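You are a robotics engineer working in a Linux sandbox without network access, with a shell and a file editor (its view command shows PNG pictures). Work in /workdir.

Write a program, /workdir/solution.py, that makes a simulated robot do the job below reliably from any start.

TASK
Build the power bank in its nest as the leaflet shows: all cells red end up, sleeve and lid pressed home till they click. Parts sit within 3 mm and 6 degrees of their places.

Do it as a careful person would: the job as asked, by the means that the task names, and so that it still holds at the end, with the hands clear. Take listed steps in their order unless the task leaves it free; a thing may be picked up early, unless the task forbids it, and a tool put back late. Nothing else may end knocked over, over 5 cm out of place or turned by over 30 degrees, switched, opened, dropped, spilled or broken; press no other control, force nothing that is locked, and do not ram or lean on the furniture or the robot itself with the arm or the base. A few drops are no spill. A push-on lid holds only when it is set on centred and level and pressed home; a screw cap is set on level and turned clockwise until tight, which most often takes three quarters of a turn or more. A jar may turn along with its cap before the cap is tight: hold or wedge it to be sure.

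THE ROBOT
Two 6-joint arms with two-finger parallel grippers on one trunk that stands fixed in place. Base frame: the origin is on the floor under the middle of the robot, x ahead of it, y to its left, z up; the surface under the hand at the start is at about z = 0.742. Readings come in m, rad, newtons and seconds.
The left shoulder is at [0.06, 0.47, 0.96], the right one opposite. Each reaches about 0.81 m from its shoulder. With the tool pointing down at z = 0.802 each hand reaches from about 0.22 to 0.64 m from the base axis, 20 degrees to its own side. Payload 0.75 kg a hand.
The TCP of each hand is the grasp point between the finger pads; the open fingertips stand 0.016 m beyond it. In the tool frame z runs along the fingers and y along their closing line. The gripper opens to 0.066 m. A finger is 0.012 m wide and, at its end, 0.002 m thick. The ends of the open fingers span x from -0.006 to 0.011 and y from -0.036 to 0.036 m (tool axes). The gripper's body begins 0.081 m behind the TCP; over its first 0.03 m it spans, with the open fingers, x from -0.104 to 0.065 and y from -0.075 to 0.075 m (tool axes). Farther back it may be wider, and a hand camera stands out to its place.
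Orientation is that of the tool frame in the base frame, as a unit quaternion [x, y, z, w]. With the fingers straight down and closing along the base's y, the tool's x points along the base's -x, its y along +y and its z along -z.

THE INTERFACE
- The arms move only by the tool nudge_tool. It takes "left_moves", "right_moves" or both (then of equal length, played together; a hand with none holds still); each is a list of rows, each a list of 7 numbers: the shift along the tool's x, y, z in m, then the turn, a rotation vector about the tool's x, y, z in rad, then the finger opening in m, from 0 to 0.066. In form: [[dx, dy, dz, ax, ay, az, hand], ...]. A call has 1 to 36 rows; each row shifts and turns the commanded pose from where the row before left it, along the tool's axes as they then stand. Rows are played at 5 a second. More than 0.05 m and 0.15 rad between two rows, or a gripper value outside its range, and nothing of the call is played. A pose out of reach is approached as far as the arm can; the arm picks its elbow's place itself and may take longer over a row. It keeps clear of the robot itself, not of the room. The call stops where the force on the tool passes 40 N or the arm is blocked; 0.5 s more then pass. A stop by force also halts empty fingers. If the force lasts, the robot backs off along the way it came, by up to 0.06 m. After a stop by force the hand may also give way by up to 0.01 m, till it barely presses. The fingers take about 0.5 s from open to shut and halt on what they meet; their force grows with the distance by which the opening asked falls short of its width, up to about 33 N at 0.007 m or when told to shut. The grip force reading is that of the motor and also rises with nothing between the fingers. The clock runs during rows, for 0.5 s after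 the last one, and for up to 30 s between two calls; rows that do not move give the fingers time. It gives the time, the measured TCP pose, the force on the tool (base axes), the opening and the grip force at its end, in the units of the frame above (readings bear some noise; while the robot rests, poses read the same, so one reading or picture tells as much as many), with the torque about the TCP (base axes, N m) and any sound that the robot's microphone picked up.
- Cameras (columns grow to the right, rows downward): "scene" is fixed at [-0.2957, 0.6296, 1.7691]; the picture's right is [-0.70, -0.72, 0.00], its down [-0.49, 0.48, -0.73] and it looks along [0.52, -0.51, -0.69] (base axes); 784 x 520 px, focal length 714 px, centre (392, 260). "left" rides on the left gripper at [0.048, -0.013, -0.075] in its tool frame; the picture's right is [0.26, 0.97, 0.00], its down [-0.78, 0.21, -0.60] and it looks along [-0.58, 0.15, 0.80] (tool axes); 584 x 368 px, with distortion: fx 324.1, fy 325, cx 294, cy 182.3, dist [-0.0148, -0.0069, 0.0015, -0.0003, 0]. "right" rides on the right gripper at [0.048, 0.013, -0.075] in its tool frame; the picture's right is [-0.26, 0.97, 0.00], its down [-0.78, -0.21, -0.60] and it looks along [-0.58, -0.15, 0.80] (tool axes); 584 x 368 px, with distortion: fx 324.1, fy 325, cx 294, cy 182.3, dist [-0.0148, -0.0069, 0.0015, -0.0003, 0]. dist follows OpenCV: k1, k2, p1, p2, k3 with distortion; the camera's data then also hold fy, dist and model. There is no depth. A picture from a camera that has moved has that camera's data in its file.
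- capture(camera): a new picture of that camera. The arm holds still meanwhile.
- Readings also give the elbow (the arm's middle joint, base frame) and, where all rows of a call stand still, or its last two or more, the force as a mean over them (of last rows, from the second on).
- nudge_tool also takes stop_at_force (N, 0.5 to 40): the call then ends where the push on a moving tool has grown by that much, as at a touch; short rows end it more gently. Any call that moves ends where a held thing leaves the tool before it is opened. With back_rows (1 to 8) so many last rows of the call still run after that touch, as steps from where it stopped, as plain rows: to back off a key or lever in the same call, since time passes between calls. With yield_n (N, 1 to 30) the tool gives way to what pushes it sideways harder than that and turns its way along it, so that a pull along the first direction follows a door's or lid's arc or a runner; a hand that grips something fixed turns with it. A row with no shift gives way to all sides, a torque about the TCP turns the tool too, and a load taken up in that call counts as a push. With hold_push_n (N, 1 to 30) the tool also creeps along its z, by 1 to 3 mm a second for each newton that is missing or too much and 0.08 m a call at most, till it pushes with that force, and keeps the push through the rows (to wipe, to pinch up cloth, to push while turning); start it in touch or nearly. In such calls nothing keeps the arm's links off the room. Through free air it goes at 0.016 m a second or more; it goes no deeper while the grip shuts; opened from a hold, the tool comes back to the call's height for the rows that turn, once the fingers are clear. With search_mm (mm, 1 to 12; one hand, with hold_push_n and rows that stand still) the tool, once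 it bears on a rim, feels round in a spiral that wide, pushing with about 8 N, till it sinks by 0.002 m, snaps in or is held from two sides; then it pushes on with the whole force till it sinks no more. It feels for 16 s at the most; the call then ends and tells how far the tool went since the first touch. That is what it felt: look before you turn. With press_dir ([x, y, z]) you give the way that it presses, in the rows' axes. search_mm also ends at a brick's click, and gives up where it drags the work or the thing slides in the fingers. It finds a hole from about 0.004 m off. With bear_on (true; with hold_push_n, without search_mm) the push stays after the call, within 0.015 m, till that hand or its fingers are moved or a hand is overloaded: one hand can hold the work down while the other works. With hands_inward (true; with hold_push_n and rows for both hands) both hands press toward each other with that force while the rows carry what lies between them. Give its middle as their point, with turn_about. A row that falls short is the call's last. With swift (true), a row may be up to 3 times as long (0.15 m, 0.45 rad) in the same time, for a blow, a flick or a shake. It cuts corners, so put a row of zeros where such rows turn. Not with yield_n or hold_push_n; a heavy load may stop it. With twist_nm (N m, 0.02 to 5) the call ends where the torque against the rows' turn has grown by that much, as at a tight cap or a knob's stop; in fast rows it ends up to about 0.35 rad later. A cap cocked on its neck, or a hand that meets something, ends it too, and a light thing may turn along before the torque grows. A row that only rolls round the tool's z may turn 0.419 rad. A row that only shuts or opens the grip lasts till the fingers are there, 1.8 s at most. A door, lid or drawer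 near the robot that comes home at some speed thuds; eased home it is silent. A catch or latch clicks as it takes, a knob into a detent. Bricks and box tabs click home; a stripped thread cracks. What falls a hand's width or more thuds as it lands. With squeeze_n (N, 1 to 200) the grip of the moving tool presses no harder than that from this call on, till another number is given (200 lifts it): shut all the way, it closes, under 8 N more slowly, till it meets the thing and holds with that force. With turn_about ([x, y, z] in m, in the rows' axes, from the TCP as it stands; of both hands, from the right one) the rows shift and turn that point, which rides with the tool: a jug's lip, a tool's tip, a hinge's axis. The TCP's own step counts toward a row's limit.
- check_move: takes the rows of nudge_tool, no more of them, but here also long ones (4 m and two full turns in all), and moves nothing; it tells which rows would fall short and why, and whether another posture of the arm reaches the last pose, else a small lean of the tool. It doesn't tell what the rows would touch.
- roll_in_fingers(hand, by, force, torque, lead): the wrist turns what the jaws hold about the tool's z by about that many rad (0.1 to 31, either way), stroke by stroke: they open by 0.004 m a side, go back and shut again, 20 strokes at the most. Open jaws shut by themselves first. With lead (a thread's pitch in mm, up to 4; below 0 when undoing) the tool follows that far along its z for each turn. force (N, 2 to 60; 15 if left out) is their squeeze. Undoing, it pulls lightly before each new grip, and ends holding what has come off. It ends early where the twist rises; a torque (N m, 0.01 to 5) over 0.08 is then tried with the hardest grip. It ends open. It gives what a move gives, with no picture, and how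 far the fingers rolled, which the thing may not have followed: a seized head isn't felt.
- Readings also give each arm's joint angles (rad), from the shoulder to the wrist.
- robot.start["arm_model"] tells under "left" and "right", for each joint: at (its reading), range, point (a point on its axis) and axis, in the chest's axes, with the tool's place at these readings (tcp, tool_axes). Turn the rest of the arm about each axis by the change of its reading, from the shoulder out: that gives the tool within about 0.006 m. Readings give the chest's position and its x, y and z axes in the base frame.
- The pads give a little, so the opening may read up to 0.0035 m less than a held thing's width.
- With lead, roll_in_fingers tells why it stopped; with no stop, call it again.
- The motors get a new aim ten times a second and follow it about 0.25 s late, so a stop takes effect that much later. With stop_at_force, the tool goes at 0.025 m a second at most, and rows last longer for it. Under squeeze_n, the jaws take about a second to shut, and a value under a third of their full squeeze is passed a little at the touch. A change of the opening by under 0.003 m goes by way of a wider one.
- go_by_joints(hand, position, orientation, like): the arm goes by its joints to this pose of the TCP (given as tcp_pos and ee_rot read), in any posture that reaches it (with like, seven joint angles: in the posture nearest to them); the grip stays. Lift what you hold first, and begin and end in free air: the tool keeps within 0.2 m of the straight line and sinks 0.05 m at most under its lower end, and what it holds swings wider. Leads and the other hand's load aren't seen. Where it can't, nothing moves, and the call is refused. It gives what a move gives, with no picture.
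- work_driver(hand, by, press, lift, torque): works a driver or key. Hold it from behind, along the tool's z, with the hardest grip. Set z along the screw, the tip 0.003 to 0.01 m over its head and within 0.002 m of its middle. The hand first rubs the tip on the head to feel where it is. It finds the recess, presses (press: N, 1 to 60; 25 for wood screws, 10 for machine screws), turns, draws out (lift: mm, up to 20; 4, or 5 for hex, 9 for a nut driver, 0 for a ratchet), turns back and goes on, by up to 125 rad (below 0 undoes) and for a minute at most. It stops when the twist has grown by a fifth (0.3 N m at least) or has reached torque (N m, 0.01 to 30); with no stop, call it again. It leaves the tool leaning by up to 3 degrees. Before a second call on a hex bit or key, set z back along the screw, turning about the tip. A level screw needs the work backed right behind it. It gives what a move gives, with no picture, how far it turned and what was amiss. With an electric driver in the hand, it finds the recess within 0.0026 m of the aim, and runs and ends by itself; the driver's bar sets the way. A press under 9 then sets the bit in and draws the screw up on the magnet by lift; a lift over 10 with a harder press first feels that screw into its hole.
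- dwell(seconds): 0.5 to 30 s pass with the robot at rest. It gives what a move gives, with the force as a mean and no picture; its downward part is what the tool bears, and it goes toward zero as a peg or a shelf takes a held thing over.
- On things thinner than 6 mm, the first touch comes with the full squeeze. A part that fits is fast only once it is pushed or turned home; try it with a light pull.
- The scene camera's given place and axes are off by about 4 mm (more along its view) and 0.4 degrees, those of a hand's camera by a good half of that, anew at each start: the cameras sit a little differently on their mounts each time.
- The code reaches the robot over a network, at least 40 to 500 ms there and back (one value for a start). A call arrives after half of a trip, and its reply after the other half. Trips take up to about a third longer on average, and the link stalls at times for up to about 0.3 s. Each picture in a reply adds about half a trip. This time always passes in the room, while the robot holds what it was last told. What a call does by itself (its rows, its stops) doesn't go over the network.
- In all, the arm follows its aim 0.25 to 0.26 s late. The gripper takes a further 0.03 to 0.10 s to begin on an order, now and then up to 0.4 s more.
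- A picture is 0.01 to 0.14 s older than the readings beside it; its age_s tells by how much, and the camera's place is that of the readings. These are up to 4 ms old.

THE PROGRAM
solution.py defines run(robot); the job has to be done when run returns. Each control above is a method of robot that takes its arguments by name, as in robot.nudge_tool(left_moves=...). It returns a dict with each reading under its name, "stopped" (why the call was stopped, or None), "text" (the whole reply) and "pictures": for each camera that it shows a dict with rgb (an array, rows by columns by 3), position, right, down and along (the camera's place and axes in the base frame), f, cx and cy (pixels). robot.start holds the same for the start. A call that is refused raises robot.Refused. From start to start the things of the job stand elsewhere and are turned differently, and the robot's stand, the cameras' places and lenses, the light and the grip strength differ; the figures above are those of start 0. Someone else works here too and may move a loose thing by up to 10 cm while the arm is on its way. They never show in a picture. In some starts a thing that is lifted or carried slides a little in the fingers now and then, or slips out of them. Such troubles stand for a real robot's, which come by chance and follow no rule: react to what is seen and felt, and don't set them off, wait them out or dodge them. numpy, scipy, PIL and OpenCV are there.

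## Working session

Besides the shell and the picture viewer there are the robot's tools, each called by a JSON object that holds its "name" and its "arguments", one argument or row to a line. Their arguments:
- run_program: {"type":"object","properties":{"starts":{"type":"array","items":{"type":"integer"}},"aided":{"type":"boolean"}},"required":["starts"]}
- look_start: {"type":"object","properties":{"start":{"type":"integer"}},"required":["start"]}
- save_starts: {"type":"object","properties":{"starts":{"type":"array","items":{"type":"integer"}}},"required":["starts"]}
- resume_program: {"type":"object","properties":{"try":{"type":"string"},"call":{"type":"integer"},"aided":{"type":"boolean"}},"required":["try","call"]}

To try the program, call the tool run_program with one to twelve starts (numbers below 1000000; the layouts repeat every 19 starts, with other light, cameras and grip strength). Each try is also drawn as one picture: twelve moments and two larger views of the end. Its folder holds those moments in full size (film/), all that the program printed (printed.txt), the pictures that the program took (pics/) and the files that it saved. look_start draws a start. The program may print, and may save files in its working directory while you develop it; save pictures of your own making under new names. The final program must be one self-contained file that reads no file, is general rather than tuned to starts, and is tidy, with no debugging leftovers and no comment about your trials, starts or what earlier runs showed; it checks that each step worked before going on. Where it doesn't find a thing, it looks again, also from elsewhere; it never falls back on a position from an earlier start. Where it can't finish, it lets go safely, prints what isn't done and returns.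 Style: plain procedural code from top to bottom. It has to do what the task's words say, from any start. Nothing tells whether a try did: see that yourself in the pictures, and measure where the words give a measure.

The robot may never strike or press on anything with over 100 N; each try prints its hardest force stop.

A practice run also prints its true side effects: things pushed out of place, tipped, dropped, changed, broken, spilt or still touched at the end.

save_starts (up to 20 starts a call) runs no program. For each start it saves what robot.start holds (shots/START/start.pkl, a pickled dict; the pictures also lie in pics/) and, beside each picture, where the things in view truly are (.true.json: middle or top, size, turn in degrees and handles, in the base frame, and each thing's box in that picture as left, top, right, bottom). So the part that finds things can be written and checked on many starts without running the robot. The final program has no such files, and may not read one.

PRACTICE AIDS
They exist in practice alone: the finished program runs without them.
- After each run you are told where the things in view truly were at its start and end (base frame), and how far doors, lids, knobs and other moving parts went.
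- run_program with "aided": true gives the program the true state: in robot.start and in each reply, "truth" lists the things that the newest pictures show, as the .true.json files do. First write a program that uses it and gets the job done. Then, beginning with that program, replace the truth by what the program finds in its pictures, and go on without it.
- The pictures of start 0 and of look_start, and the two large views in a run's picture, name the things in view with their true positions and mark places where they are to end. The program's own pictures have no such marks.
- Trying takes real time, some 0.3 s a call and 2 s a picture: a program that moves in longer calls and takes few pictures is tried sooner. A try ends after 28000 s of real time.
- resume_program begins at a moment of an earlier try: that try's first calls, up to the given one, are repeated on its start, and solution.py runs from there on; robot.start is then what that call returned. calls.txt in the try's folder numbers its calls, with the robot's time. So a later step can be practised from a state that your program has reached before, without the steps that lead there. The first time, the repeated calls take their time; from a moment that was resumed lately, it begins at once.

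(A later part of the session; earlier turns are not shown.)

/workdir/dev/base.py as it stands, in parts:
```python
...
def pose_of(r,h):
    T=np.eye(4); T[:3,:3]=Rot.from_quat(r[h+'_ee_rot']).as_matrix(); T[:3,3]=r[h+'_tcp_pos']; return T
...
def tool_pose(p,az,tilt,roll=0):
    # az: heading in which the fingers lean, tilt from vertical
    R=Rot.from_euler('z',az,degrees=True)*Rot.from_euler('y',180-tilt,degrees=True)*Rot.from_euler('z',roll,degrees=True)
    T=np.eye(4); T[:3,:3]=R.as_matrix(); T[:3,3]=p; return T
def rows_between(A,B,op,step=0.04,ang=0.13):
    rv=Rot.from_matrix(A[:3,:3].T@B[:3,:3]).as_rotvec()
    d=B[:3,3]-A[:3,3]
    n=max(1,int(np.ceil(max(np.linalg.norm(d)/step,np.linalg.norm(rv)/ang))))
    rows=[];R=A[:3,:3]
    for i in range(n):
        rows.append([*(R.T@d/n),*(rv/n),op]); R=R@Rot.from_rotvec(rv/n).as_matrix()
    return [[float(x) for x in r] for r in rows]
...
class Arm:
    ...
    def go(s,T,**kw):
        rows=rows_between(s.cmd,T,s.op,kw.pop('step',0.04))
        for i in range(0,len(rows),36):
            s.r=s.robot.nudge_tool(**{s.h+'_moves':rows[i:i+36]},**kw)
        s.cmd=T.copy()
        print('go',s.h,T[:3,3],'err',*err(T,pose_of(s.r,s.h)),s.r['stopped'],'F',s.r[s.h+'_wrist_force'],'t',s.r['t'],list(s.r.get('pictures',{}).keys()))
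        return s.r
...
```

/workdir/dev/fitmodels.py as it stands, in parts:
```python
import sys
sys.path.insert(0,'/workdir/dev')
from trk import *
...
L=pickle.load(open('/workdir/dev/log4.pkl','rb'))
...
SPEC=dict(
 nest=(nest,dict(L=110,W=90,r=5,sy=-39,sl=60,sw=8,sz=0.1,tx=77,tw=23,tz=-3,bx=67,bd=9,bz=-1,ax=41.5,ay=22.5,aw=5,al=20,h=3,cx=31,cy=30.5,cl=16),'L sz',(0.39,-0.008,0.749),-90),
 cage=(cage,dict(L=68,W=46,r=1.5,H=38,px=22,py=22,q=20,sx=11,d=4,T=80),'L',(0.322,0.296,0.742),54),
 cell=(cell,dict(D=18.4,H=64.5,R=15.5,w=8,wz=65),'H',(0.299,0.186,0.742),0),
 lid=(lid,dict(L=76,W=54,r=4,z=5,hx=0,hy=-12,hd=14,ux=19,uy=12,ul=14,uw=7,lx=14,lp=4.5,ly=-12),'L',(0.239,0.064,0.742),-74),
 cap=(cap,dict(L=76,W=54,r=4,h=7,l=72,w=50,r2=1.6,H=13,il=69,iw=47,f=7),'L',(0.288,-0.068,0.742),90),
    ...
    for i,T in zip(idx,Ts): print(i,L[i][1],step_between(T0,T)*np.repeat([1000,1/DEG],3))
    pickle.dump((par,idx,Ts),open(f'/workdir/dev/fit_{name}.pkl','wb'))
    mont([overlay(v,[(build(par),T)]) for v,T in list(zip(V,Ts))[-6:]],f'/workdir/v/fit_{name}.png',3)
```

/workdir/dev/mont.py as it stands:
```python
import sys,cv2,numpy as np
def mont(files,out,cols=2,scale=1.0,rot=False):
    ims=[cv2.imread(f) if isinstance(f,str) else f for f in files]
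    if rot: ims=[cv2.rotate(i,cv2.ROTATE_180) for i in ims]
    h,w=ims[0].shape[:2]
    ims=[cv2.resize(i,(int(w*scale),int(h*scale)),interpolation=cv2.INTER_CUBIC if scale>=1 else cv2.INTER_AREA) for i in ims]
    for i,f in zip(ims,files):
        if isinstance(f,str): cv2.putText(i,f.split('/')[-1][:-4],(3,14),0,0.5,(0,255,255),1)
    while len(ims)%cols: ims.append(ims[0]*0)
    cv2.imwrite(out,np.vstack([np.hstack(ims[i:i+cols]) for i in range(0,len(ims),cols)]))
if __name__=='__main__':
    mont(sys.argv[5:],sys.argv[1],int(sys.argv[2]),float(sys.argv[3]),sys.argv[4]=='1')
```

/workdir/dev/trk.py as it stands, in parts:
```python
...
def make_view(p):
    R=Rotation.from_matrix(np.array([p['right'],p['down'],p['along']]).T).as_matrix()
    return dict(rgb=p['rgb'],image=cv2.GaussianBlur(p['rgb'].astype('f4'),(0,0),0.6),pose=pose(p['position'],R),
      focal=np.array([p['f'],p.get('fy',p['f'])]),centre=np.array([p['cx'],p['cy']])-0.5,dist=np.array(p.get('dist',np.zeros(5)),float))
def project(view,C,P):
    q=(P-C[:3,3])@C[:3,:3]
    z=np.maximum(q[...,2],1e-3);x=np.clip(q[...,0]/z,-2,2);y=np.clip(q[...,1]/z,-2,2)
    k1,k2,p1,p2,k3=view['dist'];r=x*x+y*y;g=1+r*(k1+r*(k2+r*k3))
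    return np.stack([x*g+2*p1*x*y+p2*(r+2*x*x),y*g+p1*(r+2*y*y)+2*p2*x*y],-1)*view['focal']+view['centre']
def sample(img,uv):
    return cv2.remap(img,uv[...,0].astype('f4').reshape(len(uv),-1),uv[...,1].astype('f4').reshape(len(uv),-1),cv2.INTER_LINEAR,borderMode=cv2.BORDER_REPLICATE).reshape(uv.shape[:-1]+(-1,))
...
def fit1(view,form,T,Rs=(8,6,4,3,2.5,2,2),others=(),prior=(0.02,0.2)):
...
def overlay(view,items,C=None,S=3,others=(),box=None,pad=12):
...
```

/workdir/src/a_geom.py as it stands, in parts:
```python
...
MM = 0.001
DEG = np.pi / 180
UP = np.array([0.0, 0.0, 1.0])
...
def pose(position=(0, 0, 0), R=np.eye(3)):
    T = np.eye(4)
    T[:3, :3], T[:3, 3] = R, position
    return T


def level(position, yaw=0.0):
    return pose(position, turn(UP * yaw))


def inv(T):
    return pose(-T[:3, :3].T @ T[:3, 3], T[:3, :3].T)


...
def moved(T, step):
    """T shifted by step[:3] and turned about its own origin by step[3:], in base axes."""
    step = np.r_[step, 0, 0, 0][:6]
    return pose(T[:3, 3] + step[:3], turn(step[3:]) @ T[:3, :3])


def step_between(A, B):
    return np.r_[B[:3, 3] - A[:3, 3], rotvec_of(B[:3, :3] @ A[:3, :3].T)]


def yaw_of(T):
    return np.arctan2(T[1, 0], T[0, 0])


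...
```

View /workdir/v/a.png

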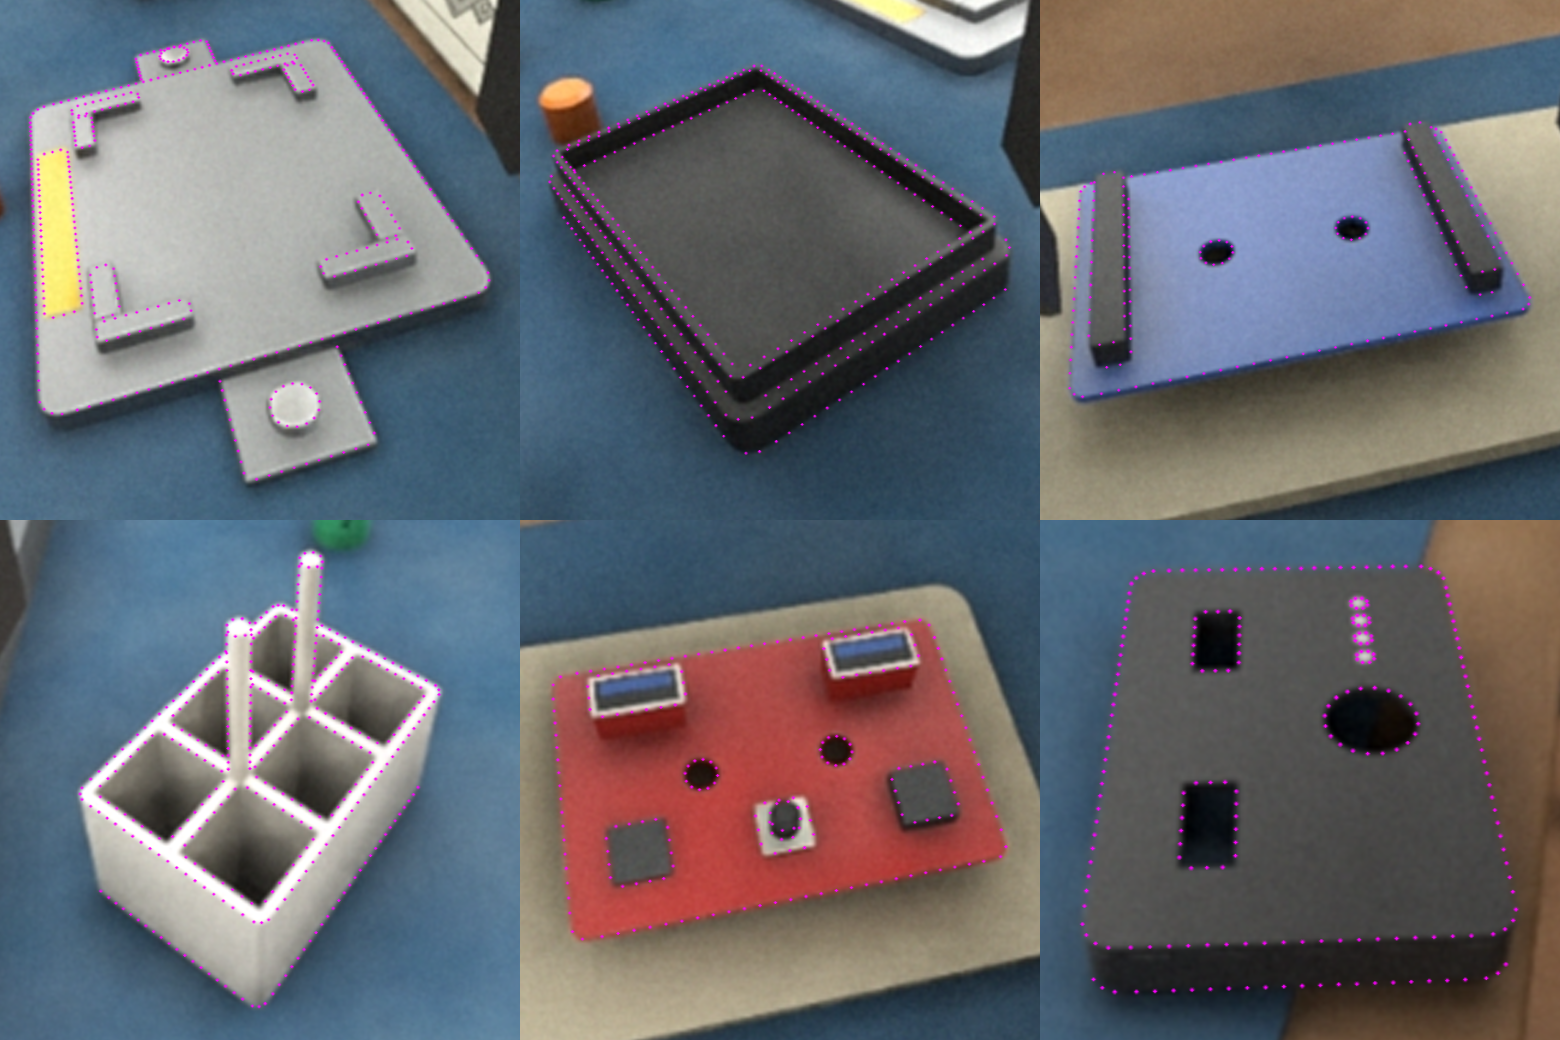

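```bash
cd /workdir; cat > src/c_arm.py <<'EOF'
# ----------------------------------------------------------------------------
# Kinematics. Joints: waist, shoulder, elbow, forearm roll, wrist bend, wrist roll.
# ----------------------------------------------------------------------------

HANDS = ("left", "right")
SHOULDER = {"left": np.array([0.06, 0.47, 0.96]), "right": np.array([0.06, -0.47, 0.96])}
UPPER_ARM, FOREARM, WRIST_TO_TCP, ELBOW_CRANK = 0.30594, 0.3, 0.1997, 0.1974
LOWEST = np.array([-3.054, -1.815, 0.1974, -3.054, -1.832, -3.054])
HIGHEST = np.array([3.054, 1.2217, 3.106, 3.054, 2.199, 3.054])


def about_y(a):
    return np.array([[np.cos(a), 0, np.sin(a)], [0, 1, 0], [-np.sin(a), 0, np.cos(a)]])


def about_z(a):
    return np.array([[np.cos(a), -np.sin(a), 0], [np.sin(a), np.cos(a), 0], [0, 0, 1]])


def chain(hand, q):
    """The tool's pose, and each joint's axis with a point on it."""
    waist = about_z(q[0])
    elbow = SHOULDER[hand] + waist @ about_y(q[1] + ELBOW_CRANK) @ UP * UPPER_ARM
    forearm = waist @ about_y(q[1] + q[2])
    wrist = elbow + forearm[:, 2] * FOREARM
    bent = forearm @ about_z(q[3]) @ about_y(q[4])
    tool = pose(wrist + bent[:, 2] * WRIST_TO_TCP, bent @ about_z(q[5]))
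    axes = np.array([UP, waist[:, 1], waist[:, 1], forearm[:, 2], bent[:, 1], bent[:, 2]])
    return tool, axes, np.array([SHOULDER[hand], SHOULDER[hand], elbow, wrist, wrist, wrist])


def tool_at(hand, q):
    return chain(hand, q)[0]


def joints_for(hand, T):
    """The joint angles for a tool pose, elbow up; None if it is too far away."""
    x, y, z = T[:3, 3] - T[:3, 2] * WRIST_TO_TCP - SHOULDER[hand]
    bend = (x * x + y * y + z * z - UPPER_ARM ** 2 - FOREARM ** 2) / (2 * UPPER_ARM * FOREARM)
    if abs(bend) > 1:
        return None
    bend = np.arccos(bend)
    lean = np.arctan2(np.hypot(x, y), z) - np.arctan2(FOREARM * np.sin(bend), UPPER_ARM + FOREARM * np.cos(bend))
    waist = np.arctan2(y, x)
    R = (about_z(waist) @ about_y(lean + bend)).T @ T[:3, :3]
    return np.array([waist, lean - ELBOW_CRANK, bend + ELBOW_CRANK, np.arctan2(R[1, 2], R[0, 2]),
                     np.arccos(np.clip(R[2, 2], -1, 1)), np.arctan2(R[2, 1], -R[2, 0])])
EOF
cat > dev/kin.py <<'EOF'
import sys
sys.path.insert(0,'/workdir/dev')
from trk import *
exec(open('/workdir/src/c_arm.py').read())
from fitmodels import SPEC,L
from scipy.optimize import least_squares
from base import pose_of
st=pickle.load(open('/workdir/shots/0/start.pkl','rb'))
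for l in L[::9]:
    h=l[1];q=joints_for(h,pose_of(l[3],h));print(h,q,l[3][h+'_joint angles'])
def torques(h,q):
    T,ax,pt=chain(h,q)
    ms=[(0.8,(pt[1]+pt[2])/2+0*pt[0],2),(0.75,(pt[2]+pt[3])/2,3),(0.8,pt[3]+T[:3,2]*0.08-T[:3,0]*0.01,6)]
    t=np.zeros(6)
    for m,c,n in ms: t[:n]+=(np.cross(c-pt[:n],[0,0,-9.81*m])*ax[:n]).sum(1)
    return t
for h in HANDS:
    D=[]
    for name in SPEC:
        if name=='cell': continue
        par,idx,Ts=pickle.load(open(f'/workdir/dev/fit_{name}.pkl','rb'))
        for i,T in zip(idx,Ts):
            if L[i][1]==h:
                C=make_view(L[i][2])['pose'];tool=pose_of(L[i][3],h)
                D.append((name,C,inv(C)@T,inv(tool)@C,i))
    M=D[0][3].copy();M=moved(M,np.mean([step_between(M,d[3]) for d in D],0))
    print(h,'mount',M,np.std([step_between(M,d[3]) for d in D],0)*1000)
    names=sorted({d[0] for d in D})
    Q=[joints_for(h,d[1]@inv(M)) for d in D];TQ=[torques(h,q) for q in Q]
    prev=[joints_for(h,pose_of(L[d[4]-1][3],h)) for d in D]
    for use in ('o','os','osb','osbl'):
      def f(x,show=False):
        r=[];E=[]
        for d,q,tq,pq in zip(D,Q,TQ,prev):
            qq=q+x[:6]*DEG+('s' in use)*x[6:12]*tq*DEG+('b' in use)*x[18:24]*DEG*np.sign(q-pq)
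            O=tool_at(h,qq)@moved(M,x[12:18]*np.repeat([MM,DEG],3))@d[2]
            if 'l' in use: O=moved(np.eye(4),x[24:30]*np.repeat([MM,DEG],3))@O
            k=30+4*names.index(d[0]);sp=SPEC[d[0]]
            e=step_between(level(np.array(sp[3])+x[k:k+3]*MM,(sp[4]+x[k+3])*DEG),O)/np.repeat([MM,DEG],3)
            E.append(e);r+=list(e/np.repeat([0.7,0.25],3))
        for j,n in enumerate(names): r+=list(x[30+4*j:][:4]/((30,30,2,3) if n=='nest' else (.4,.4,.5,.3)))
        r+=list(x[:6]/4)+list(x[6:12]/2)+list(x[12:18]/np.repeat([2,.25],3))+list(x[18:24]/1)+list(x[24:30]/np.repeat([3,.3],3))
        return np.array(E) if show else np.array(r)
      x=least_squares(f,np.zeros(30+4*len(names))).x
      print(use,'rms',f(x,True).std(0),'\n  off',x[:6],'sag',x[6:12],'mount',x[12:18],'\n  back',x[18:24],'base',x[24:30],'nest',x[30+4*names.index('nest'):][:4])
EOF
python3 dev/kin.py
```

```text
left [-0.6401  0.32    1.7881  0.0192  1.4519  0.0508] [0.641, 0.323, 0.0, 1.785, -0.019, 1.454, -0.052]
left [-1.0591  0.7414  1.1877 -0.2072  1.5858 -0.4972] [1.059, 0.744, 0.0, 1.183, 0.208, 1.588, 0.497]
left [-0.757   1.0885  0.5453 -0.3766  1.5443  1.5983] [0.757, 1.087, 0.0, 0.548, 0.377, 1.541, -1.599]
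right [ 1.0738  0.572   1.6299 -0.0011  0.9609  0.5486] [1.073, 0.572, 0.0, 1.628, 0.0, 0.962, 0.548]
right [ 0.5579  0.559   1.6486  0.2071  0.9722 -1.8359] [0.559, 0.56, 0.0, 1.646, 0.206, 0.972, -1.834]
right [0.2564 0.2673 2.1245 0.0156 0.7677 0.241 ] [0.257, 0.269, 0.0, 2.122, 0.017, 0.77, 0.237]
right [-0.2994 -0.1204  2.3669  0.2788  1.0342 -2.2072] [-0.298, -0.117, 0.0, 2.365, 0.278, 1.035, -2.208]
left mount [[ 0.2575 -0.7748 -0.5774  0.0482]
 [ 0.9663  0.2065  0.1539 -0.0122]
 [-0.     -0.5975  0.8019 -0.0747]
 [ 0.      0.      0.      1.    ]] [0.5907 0.4452 0.3223 1.3982 2.2561 1.7208]
o rms [0.3664 0.3148 0.4225 0.09   0.1558 0.0638] 
  off [-1.2813  0.5864 -0.9527  3.4692  1.3378  2.244 ] sag [ 0.  0. -0.  0. -0. -0.] mount [-3.2122 -1.2816  2.8053  0.0185  0.1086  0.0363] 
  back [-0. -0.  0. -0.  0.  0.] base [-0.  0. -0.  0. -0. -0.] nest [ 8.3248  8.6978 -2.3716 -0.1178]
os rms [0.3129 0.3108 0.2335 0.0902 0.1836 0.0633] 
  off [-1.2959  1.1038 -1.3152  3.4735  1.3288  2.2209] sag [-0.     -0.0712  0.0996  0.0398  0.0183  0.0465] mount [-3.2746 -1.1852  2.5052  0.0247  0.1083  0.0352] 
  back [ 0. -0.  0. -0. -0. -0.] base [ 0.  0.  0.  0.  0. -0.] nest [ 8.6097  8.2062 -1.0899 -0.1108]
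osb rms [0.3075 0.308  0.2212 0.0847 0.187  0.0686] 
  off [-1.2903  1.1415 -1.4844  3.4601  1.3678  2.2402] sag [-0.     -0.0784  0.1467  0.0651  0.0938  0.0373] mount [-3.2314 -1.1864  2.6391  0.0142  0.0993  0.0351] 
  back [-0.0059  0.0286  0.0226 -0.0157 -0.0043 -0.0284] base [ 0. -0.  0. -0.  0. -0.] nest [ 8.583   8.2842 -1.0004 -0.1148]
osbl rms [0.1257 0.1669 0.2163 0.0671 0.1508 0.06  ] 
  off [-1.3699 -0.0266 -0.3824  3.5373  1.3272  2.2329] sag [-0.     -0.0114 -0.0038  0.0234 -0.0619  0.0135] mount [-2.8987 -1.2575  2.3029 -0.0214  0.0791  0.0349] 
  back [ 0.0084  0.0204  0.0157 -0.0209  0.0144 -0.0039] base [-0.5944 -1.0502 -2.0997  0.0974  0.2017  0.0295] nest [ 9.7169  7.1635 -1.2988 -0.1703]
right mount [[-0.2544 -0.7758 -0.5774  0.0479]
 [ 0.9671 -0.204  -0.152   0.0125]
 [ 0.0002 -0.5971  0.8022 -0.0751]
 [ 0.      0.      0.      1.    ]] [0.3278 0.3647 0.2262 1.2063 1.7773 2.0811]
o rms [0.5936 0.7543 0.95   0.2141 0.2753 0.1075] 
  off [-0.0919  0.6758 -1.2797 -0.8993  2.6397  1.0518] sag [-0. -0.  0.  0.  0.  0.] mount [ 1.4635 -0.0304  0.476  -0.197   0.078   0.0095] 
  back [ 0.  0. -0.  0. -0. -0.] base [-0.  0.  0.  0. -0. -0.] nest [ 8.8768  7.8268 -1.4883 -0.0331]
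os rms [0.4998 0.6679 0.5725 0.2069 0.291  0.077 ] 
  off [-0.0719  1.5781 -1.1464 -0.9395  2.5699  1.1249] sag [-0.     -0.1228 -0.096  -0.7639 -0.1102  0.05  ] mount [ 1.4046 -0.0657  0.0179 -0.2187  0.1288  0.01  ] 
  back [-0.  0.  0.  0.  0. -0.] base [-0. -0. -0.  0. -0.  0.] nest [ 9.9883  9.3389  0.596  -0.1181]
osb rms [0.5004 0.6697 0.5394 0.2037 0.2838 0.0845] 
  off [-0.0748  1.471  -1.1466 -0.9321  2.606   1.1217] sag [ 0.     -0.1105 -0.0931 -0.5399 -0.0237  0.0401] mount [ 1.2398 -0.0373  0.283  -0.207   0.1156  0.0091] 
  back [ 0.0164  0.0039  0.0644  0.0065  0.0825 -0.0324] base [ 0.  0. -0. -0.  0.  0.] nest [ 9.9664  9.196   0.4528 -0.1432]
osbl rms [0.2457 0.2493 0.2299 0.1554 0.2214 0.0609] 
  off [ 0.4784 -0.4632  0.2951 -1.0315  2.1712  1.4015] sag [-0.     -0.0229 -0.0456  0.2121  0.1773  0.0241] mount [ 1.9723  0.2669  1.4042 -0.0872 -0.0213  0.0087] 
  back [ 0.0129 -0.0415 -0.0283  0.0001  0.0024 -0.0285] base [ 0.4369 -0.6013  0.7231 -0.0487  0.4998  0.0317] nest [10.1665  8.5174 -0.0591  0.1566]
```

```bash
cd /workdir; cat > dev/nests.py <<'EOF'
import sys,json
sys.path.insert(0,'/workdir/dev')
from trk import *
exec(open('/workdir/src/c_arm.py').read())
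from fitmodels import SPEC
from mont import mont
par=pickle.load(open('/workdir/dev/fit_nest.pkl','rb'))[0];form=SPEC['nest'][0](par)
out=[];N={}
for s in range(19):
    d=pickle.load(open(f'/workdir/shots/{s}/start.pkl','rb'));v=make_view(d['pictures']['scene'])
    th=[t for c in ('scene','left','right') for t in json.load(open(f'/workdir/shots/{s}/pics/000_{c}.true.json'))['things']]
    xs=np.arange(0.2,0.75,0.001);ys=np.arange(-0.35,0.25,0.001)
    X,Y=np.meshgrid(xs,ys,indexing='ij');P=np.dstack([X,Y,X*0+0.748])
    top=sample(v['image'],project(v,v['pose'],P))
    r,g,b=top.transpose(2,0,1);yl=(np.minimum(r,g)-b)/(r+g+b+30)
    k=cv2.blur(yl,(50,6))-cv2.blur(yl,(70,24))
    i,j=np.unravel_index(k.argmax(),k.shape)
    c=np.array([xs[i]+0.04,ys[j],0.748])
    T,q=max([fit1(v,form,level(c+(0,dy,0),-90*DEG),(4,3,3,2,2,2),prior=(0.01,0.03)) for dy in (-.02,-.01,0,.01,.02)],key=lambda x:x[1])
    lf=[t for t in th if t['name']=='leaflet']
    dl=[np.hypot(*(T[:2,3]-SHOULDER[h][:2])) for h in HANDS]
    print(s,T[:3,3],round(yaw_of(T)/DEG,1),round(q,2),'leaflet-nest',np.array(lf[0]['centre'])-T[:3,3] if lf else '',np.round(dl,3))
    N[s]=T
    if s in (3,13,14,15,17,18,7,8): out.append(overlay(v,[(form,T)],pad=45)[::-1,::-1])
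mont(out,'/workdir/v/a.png',4,0.75)
pickle.dump(N,open('/workdir/dev/nests.pkl','wb'))
EOF
python3 dev/nests.py
```

```text
0 [ 0.394 -0.008  0.752] -89.9 0.86 leaflet-nest [0.176 0.003 0.121] [0.583 0.57 ]
1 [ 0.401 -0.092  0.746] -89.7 0.9 leaflet-nest [ 0.171 -0.063  0.127] [0.658 0.509]
2 [ 0.455 -0.046  0.745] -89.9 0.83 leaflet-nest  [0.65  0.579]
3 [ 0.5   -0.062  0.748] -90.4 0.81 leaflet-nest [0.168 0.036 0.125] [0.69  0.601]
4 [0.453 0.004 0.752] -90.1 0.87 leaflet-nest  [0.61  0.616]
5 [ 0.392 -0.046  0.749] -90.3 0.78 leaflet-nest [ 0.182 -0.004  0.124] [0.613 0.538]
6 [ 0.445 -0.002  0.746] -90.3 0.87 leaflet-nest [0.187 0.002 0.127] [0.61  0.606]
7 [ 0.451 -0.002  0.747] -89.9 0.4 leaflet-nest  [0.613 0.61 ]
8 [0.443 0.006 0.752] -89.5 0.86 leaflet-nest [ 0.184 -0.011  0.121] [0.601 0.611]
9 [ 0.501 -0.001  0.748] -90.1 0.84 leaflet-nest [ 0.17  -0.054  0.125] [0.645 0.643]
10 [ 0.498 -0.1    0.747] -89.7 0.86 leaflet-nest [0.183 0.009 0.126] [0.719 0.573]
11 [0.445 0.008 0.745] -89.8 0.74 leaflet-nest  [0.601 0.613]
12 [0.448 0.009 0.747] -90.0 0.88 leaflet-nest  [0.602 0.617]
13 [ 0.618 -0.354  0.747] -90.1 0.27 leaflet-nest  [0.996 0.57 ]
14 [0.446 0.003 0.75 ] -89.7 0.81 leaflet-nest [ 0.176 -0.011  0.123] [0.606 0.61 ]
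15 [ 0.502 -0.048  0.747] -89.8 0.85 leaflet-nest  [0.681 0.611]
16 [0.456 0.001 0.743] -89.8 0.89 leaflet-nest  [0.614 0.616]
17 [ 0.497 -0.104  0.749] -90.0 0.39 leaflet-nest [ 0.179 -0.015  0.124] [0.721 0.571]
18 [ 0.544 -0.01   0.746] -90.1 0.88 leaflet-nest  [0.682 0.668]
```

View /workdir/v/a.png

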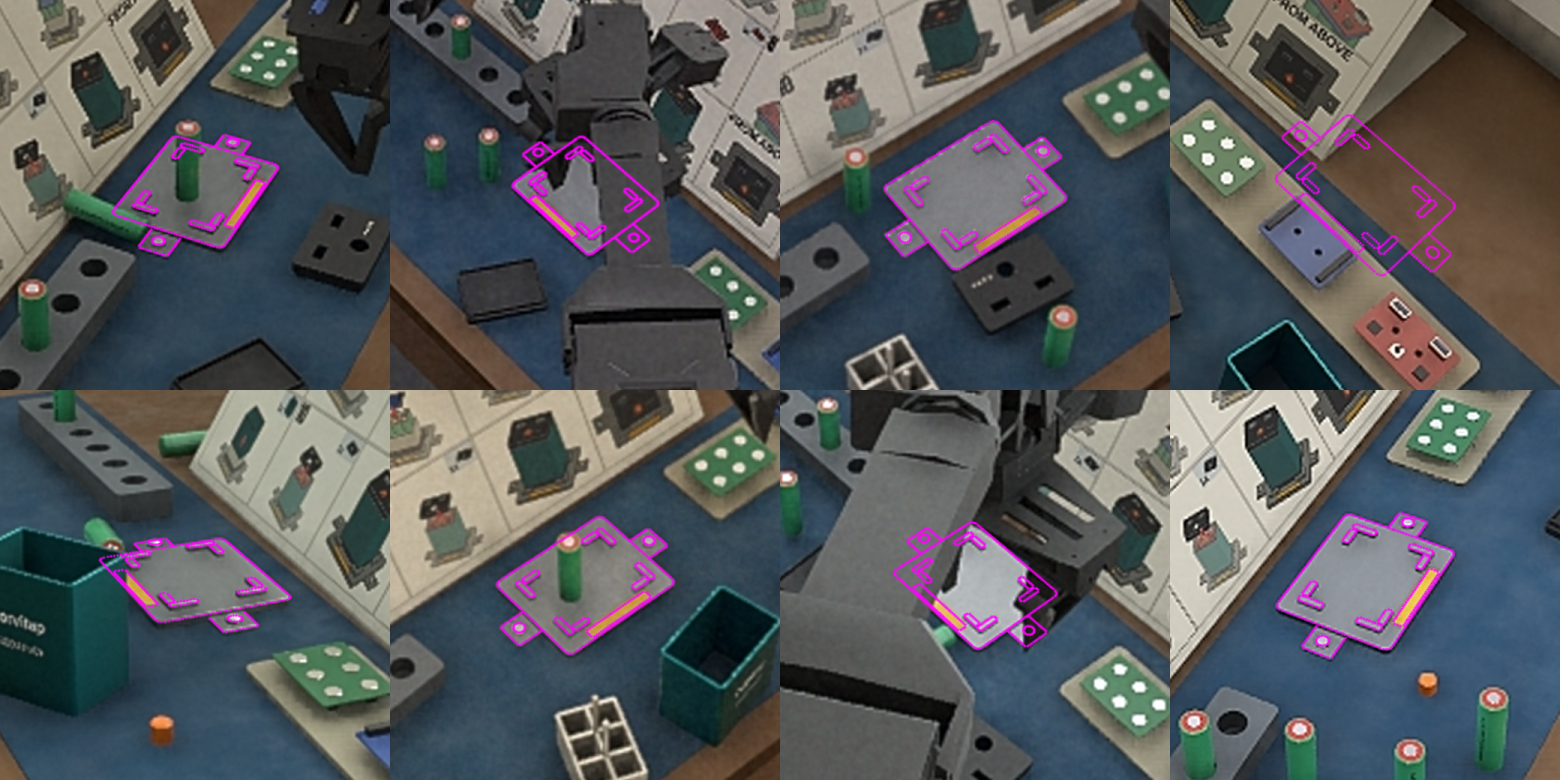

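```bash
cd /workdir; cat > dev/e3.py <<'EOF'
def strip(r): return {k:v for k,v in r.items() if k not in('pictures','text','truth')}
def run(robot):
    A={h:Arm(robot,h) for h in ('left','right')}
    L,R=A['left'],A['right']
    log=[];ctl=[]
    R.go(tool_pose([0.30,-0.12,0.92],0,0))
    L.go(tool_pose([0.30,0.2,1.0],0,0))
    L.go(tool_pose([0.32,0.12,0.95],-90,50))
    for az in (0,90,180,45):
        R.go(tool_pose([0.30,-0.10,0.92],az if az<180 else 179,0))
        for op in (0.066,0.02,0.0):
            if az==45 and op!=0.066: continue
            R.op=op; R.go(R.cmd); r=robot.dwell(seconds=0.8)
            p=robot.capture(camera='left')['pictures']['left']; p2=robot.capture(camera='right')['pictures']['right']
            log.append((az,op,p,p2,strip(r)))
        R.op=0.066
    R.go(tool_pose([0.30,-0.10,0.92],0,0))
    L.go(tool_pose([0.30,0.25,1.0],0,0))
    for op in (0.055,0.045,0.03,0.012,0.066):
        R.op=op;L.op=op;R.go(R.cmd);L.go(L.cmd);r=robot.dwell(seconds=0.8)
        log.append((None,op,robot.capture(camera='left')['pictures']['left'],robot.capture(camera='right')['pictures']['right'],strip(r)))
    T0=tool_pose([0.39,-0.08,0.87],90,25)
    R.go(T0)
    q=joints_for('right',T0)
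    def step(dq,n=1,extra=0):
        nonlocal q
        rows=[]
        for i in range(n):
            q=q+dq/n;T=tool_at('right',q);rows+=rows_between(R.cmd,T,0.066);R.cmd=T
        rows+=[[0,0,0,0,0,0,0.066]]*extra
        r=robot.nudge_tool(right_moves=rows);ctl.append((q.copy(),strip(r)))
    for sg in (1,-1,1):
        for i in range(12): step(sg*np.array([1,-1,1,1,1,1])*0.003)
    for i in range(3):
        r=robot.dwell(seconds=2);ctl.append((q.copy(),strip(r)))
    rng=np.random.default_rng(0)
    for i in range(24):
        step(rng.choice([-1,1],6)*rng.uniform(0.0,0.025,6)-0.3*(q-joints_for('right',T0)),1+2*(i%2))
        if i%4==0: r=robot.dwell(seconds=1);ctl.append((q.copy(),strip(r)))
    pickle.dump((log,ctl),open('log.pkl','wb'))
EOF
cat src/a_geom.py src/c_arm.py dev/base.py dev/e3.py > solution.py
```

```text
(no output)
```

{"name": "run_program", "arguments": {
  "starts": [0]
}}

```text
start 0: the program ran to its end; ended at 210 s after 144 calls; force stops 0; side effects: none; picture: runs/005_start0/film.png
truly, at the start (base frame, m): bottom cap middle [0.288, -0.068, 0.749], turned 90.0 degrees; green contact board middle [0.411, -0.188, 0.756], turned -93.0 degrees; cell cage middle [0.322, 0.296, 0.782], turned 54.0 degrees; cell middle [0.483, 0.282, 0.772], turned -49.0 degrees; cell middle [0.415, 0.305, 0.779], turned -50.0 degrees; cell middle [0.415, 0.265, 0.779], turned -10.0 degrees; cell middle [0.415, 0.225, 0.779], turned 30.0 degrees; cell middle [0.299, 0.186, 0.774], turned -163.0 degrees; cell middle [0.315, 0.067, 0.774], turned 27.0 degrees; blue contact board middle [0.405, -0.287, 0.759], turned -93.0 degrees; red control board middle [0.4, -0.387, 0.76], turned -93.0 degrees; power button middle [0.339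, 0.019, 0.748], turned 69.0 degrees; sleeve middle [0.298, -0.441, 0.781], turned -167.0 degrees; port lid middle [0.239, 0.064, 0.749], turned -74.0 degrees; leaflet middle [0.57, -0.005, 0.873], turned -91.0 degrees; cell stand middle [0.415, 0.245, 0.753], turned -90.0 degrees
truly, at the end (base frame, m): bottom cap middle [0.288, -0.068, 0.749], turned 90.0 degrees; green contact board middle [0.411, -0.188, 0.756], turned -93.0 degrees; cell cage middle [0.322, 0.296, 0.782], turned 54.0 degrees; cell middle [0.483, 0.282, 0.772], turned -49.0 degrees; cell middle [0.415, 0.305, 0.779], turned -50.0 degrees; cell middle [0.415, 0.265, 0.779], turned -10.0 degrees; cell middle [0.415, 0.225, 0.779], turned 30.0 degrees; cell middle [0.299, 0.186, 0.774], turned -163.0 degrees; cell middle [0.315, 0.067, 0.774], turned 27.0 degrees; blue contact board middle [0.405, -0.287, 0.759], turned -93.0 degrees; red control board middle [0.4, -0.387, 0.76], turned -93.0 degrees; power button middle [0.339, 0.019, 0.748], turned 69.0 degrees; sleeve middle [0.298, -0.441, 0.781], turned -167.0 degrees; port lid middle [0.239, 0.064, 0.749], turned -74.0 degrees; leaflet middle [0.57, -0.005, 0.873], turned -91.0 degrees; board rest middle [0.405, -0.287, 0.748], turned -93.0 degrees
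  0.92] err [ 0.2 -1.8  0.3] [-0.1621 -0.1621 -0.4862] None F [-5.8, -9.1, -1.4] t 26.6 []
go right [ 0.3  -0.1   0.92] err [ 0.3 -1.7  0.4] [-0.162  -0.162  -0.4049] None F [-5.1, -7.8, -1.6] t 27.7 []
go right [ 0.3  -0.1   0.92] err [ 1.  -1.4  0.6] [-0.162  -0.3239 -0.4049] None F [-1.9, -4.1, 0.7] t 32.6 []
go right [ 0.3  -0.1   0.92] err [ 0.5 -0.9  0.5] [-0.081  -0.2431  0.1621] None F [-0.4, -0.6, 2.5] t 37.5 []
go right [ 0.3  -0.1   0.92] err [ 0.7 -1.   0.3] [-0.2312 -0.2272 -0.4896] None F [-0.5, -2.5, 1.2] t 44.3 []
go right [ 0.3  -0.1   0.92] err [ 0.7 -1.   0.3] [-0.2312 -0.2272 -0.4896] None F [-0.6, -2.1, 0.9] t 45.6 []
go right [ 0.3  -0.1   0.92] err [ 1.  -1.   0.2] [-0.2322 -0.3417 -0.2605] None F [-2.5, -4.2, -0.3] t 50.3 []
go right [ 0.3  -0.1   0.92] err [ 0.5 -0.5  0.2] [-0.1166 -0.2282 -0.2605] None F [1.4, 2.9, 0.8] t 55.0 []
go right [ 0.3  -0.1   0.92] err [ 0.4 -0.7  0. ] [-0.1679 -0.1936  0.178 ] None F [-1.9, -2.7, 0.2] t 63.0 []
go right [ 0.3  -0.1   0.92] err [ 0.4 -0.6  0. ] [-0.1679 -0.1936  0.178 ] None F [-1.8, -2.5, -0.6] t 64.3 []
go right [ 0.3  -0.1   0.92] err [ 0.7 -0.7  0. ] [-0.2292 -0.2292  0.2292] None F [-4.1, -5.3, -0.7] t 70.1 []
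go left [0.3  0.25 1.  ] err [-2.8  0.  -0.2] [-0.4584 -0.3438 -0.4584] None F [-5.0, 5.2, -2.5] t 73.9 []
go right [ 0.3  -0.1   0.92] err [ 0.9 -0.5  0.2] [-0.2292 -0.3438  0.2292] None F [-2.9, -3.9, -0.7] t 75.4 []
go left [0.3  0.25 1.  ] err [-2.2  0.6  0.1] [-0.3438 -0.1146 -0.2292] None F [-2.6, 3.1, -2.5] t 76.8 []
go right [ 0.3  -0.1   0.92] err [0.4 0.2 0.3] [-0.1146 -0.1146  0.2292] None F [2.3, 3.1, 1.7] t 81.3 []
go left [0.3  0.25 1.  ] err [-1.7  0.3  0.6] [-0.3438 -0.1146 -0.1146] None F [-2.1, 2.8, -1.1] t 82.7 []
go right [ 0.3  -0.1   0.92] err [0.6 0.  0.1] [-0.2292 -0.2292  0.2292] None F [0.4, 2.6, 1.4] t 87.6 []
go left [0.3  0.25 1.  ] err [-1.5  0.1  0.7] [-0.4584 -0.2292 -0.1146] None F [0.1, 0.2, -0.7] t 89.5 []
go right [ 0.3  -0.1   0.92] err [ 0.7 -0.3 -0.1] [-0.2292 -0.2292  0.3438] None F [-1.9, -3.5, -0.7] t 94.6 []
go left [0.3  0.25 1.  ] err [-1.3  0.1  0.7] [-0.4584 -0.2292 -0.1146] None F [0.6, 0.3, -0.2] t 96.0 []
go right [ 0.3  -0.1   0.92] err [0.6 0.  0. ] [-0.2292 -0.2292  0.3438] None F [-2.2, -3.2, 0.1] t 100.9 []
go left [0.3  0.25 1.  ] err [-1.3  0.   0.8] [-0.4584 -0.2292 -0.1146] None F [0.3, -1.0, 0.5] t 102.5 []
go right [ 0.39 -0.08  0.87] err [-1.1 -1.7 -0.1] [-0.0918 -0.1317  0.2198] None F [-8.8, -8.2, 1.5] t 109.3 []
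```

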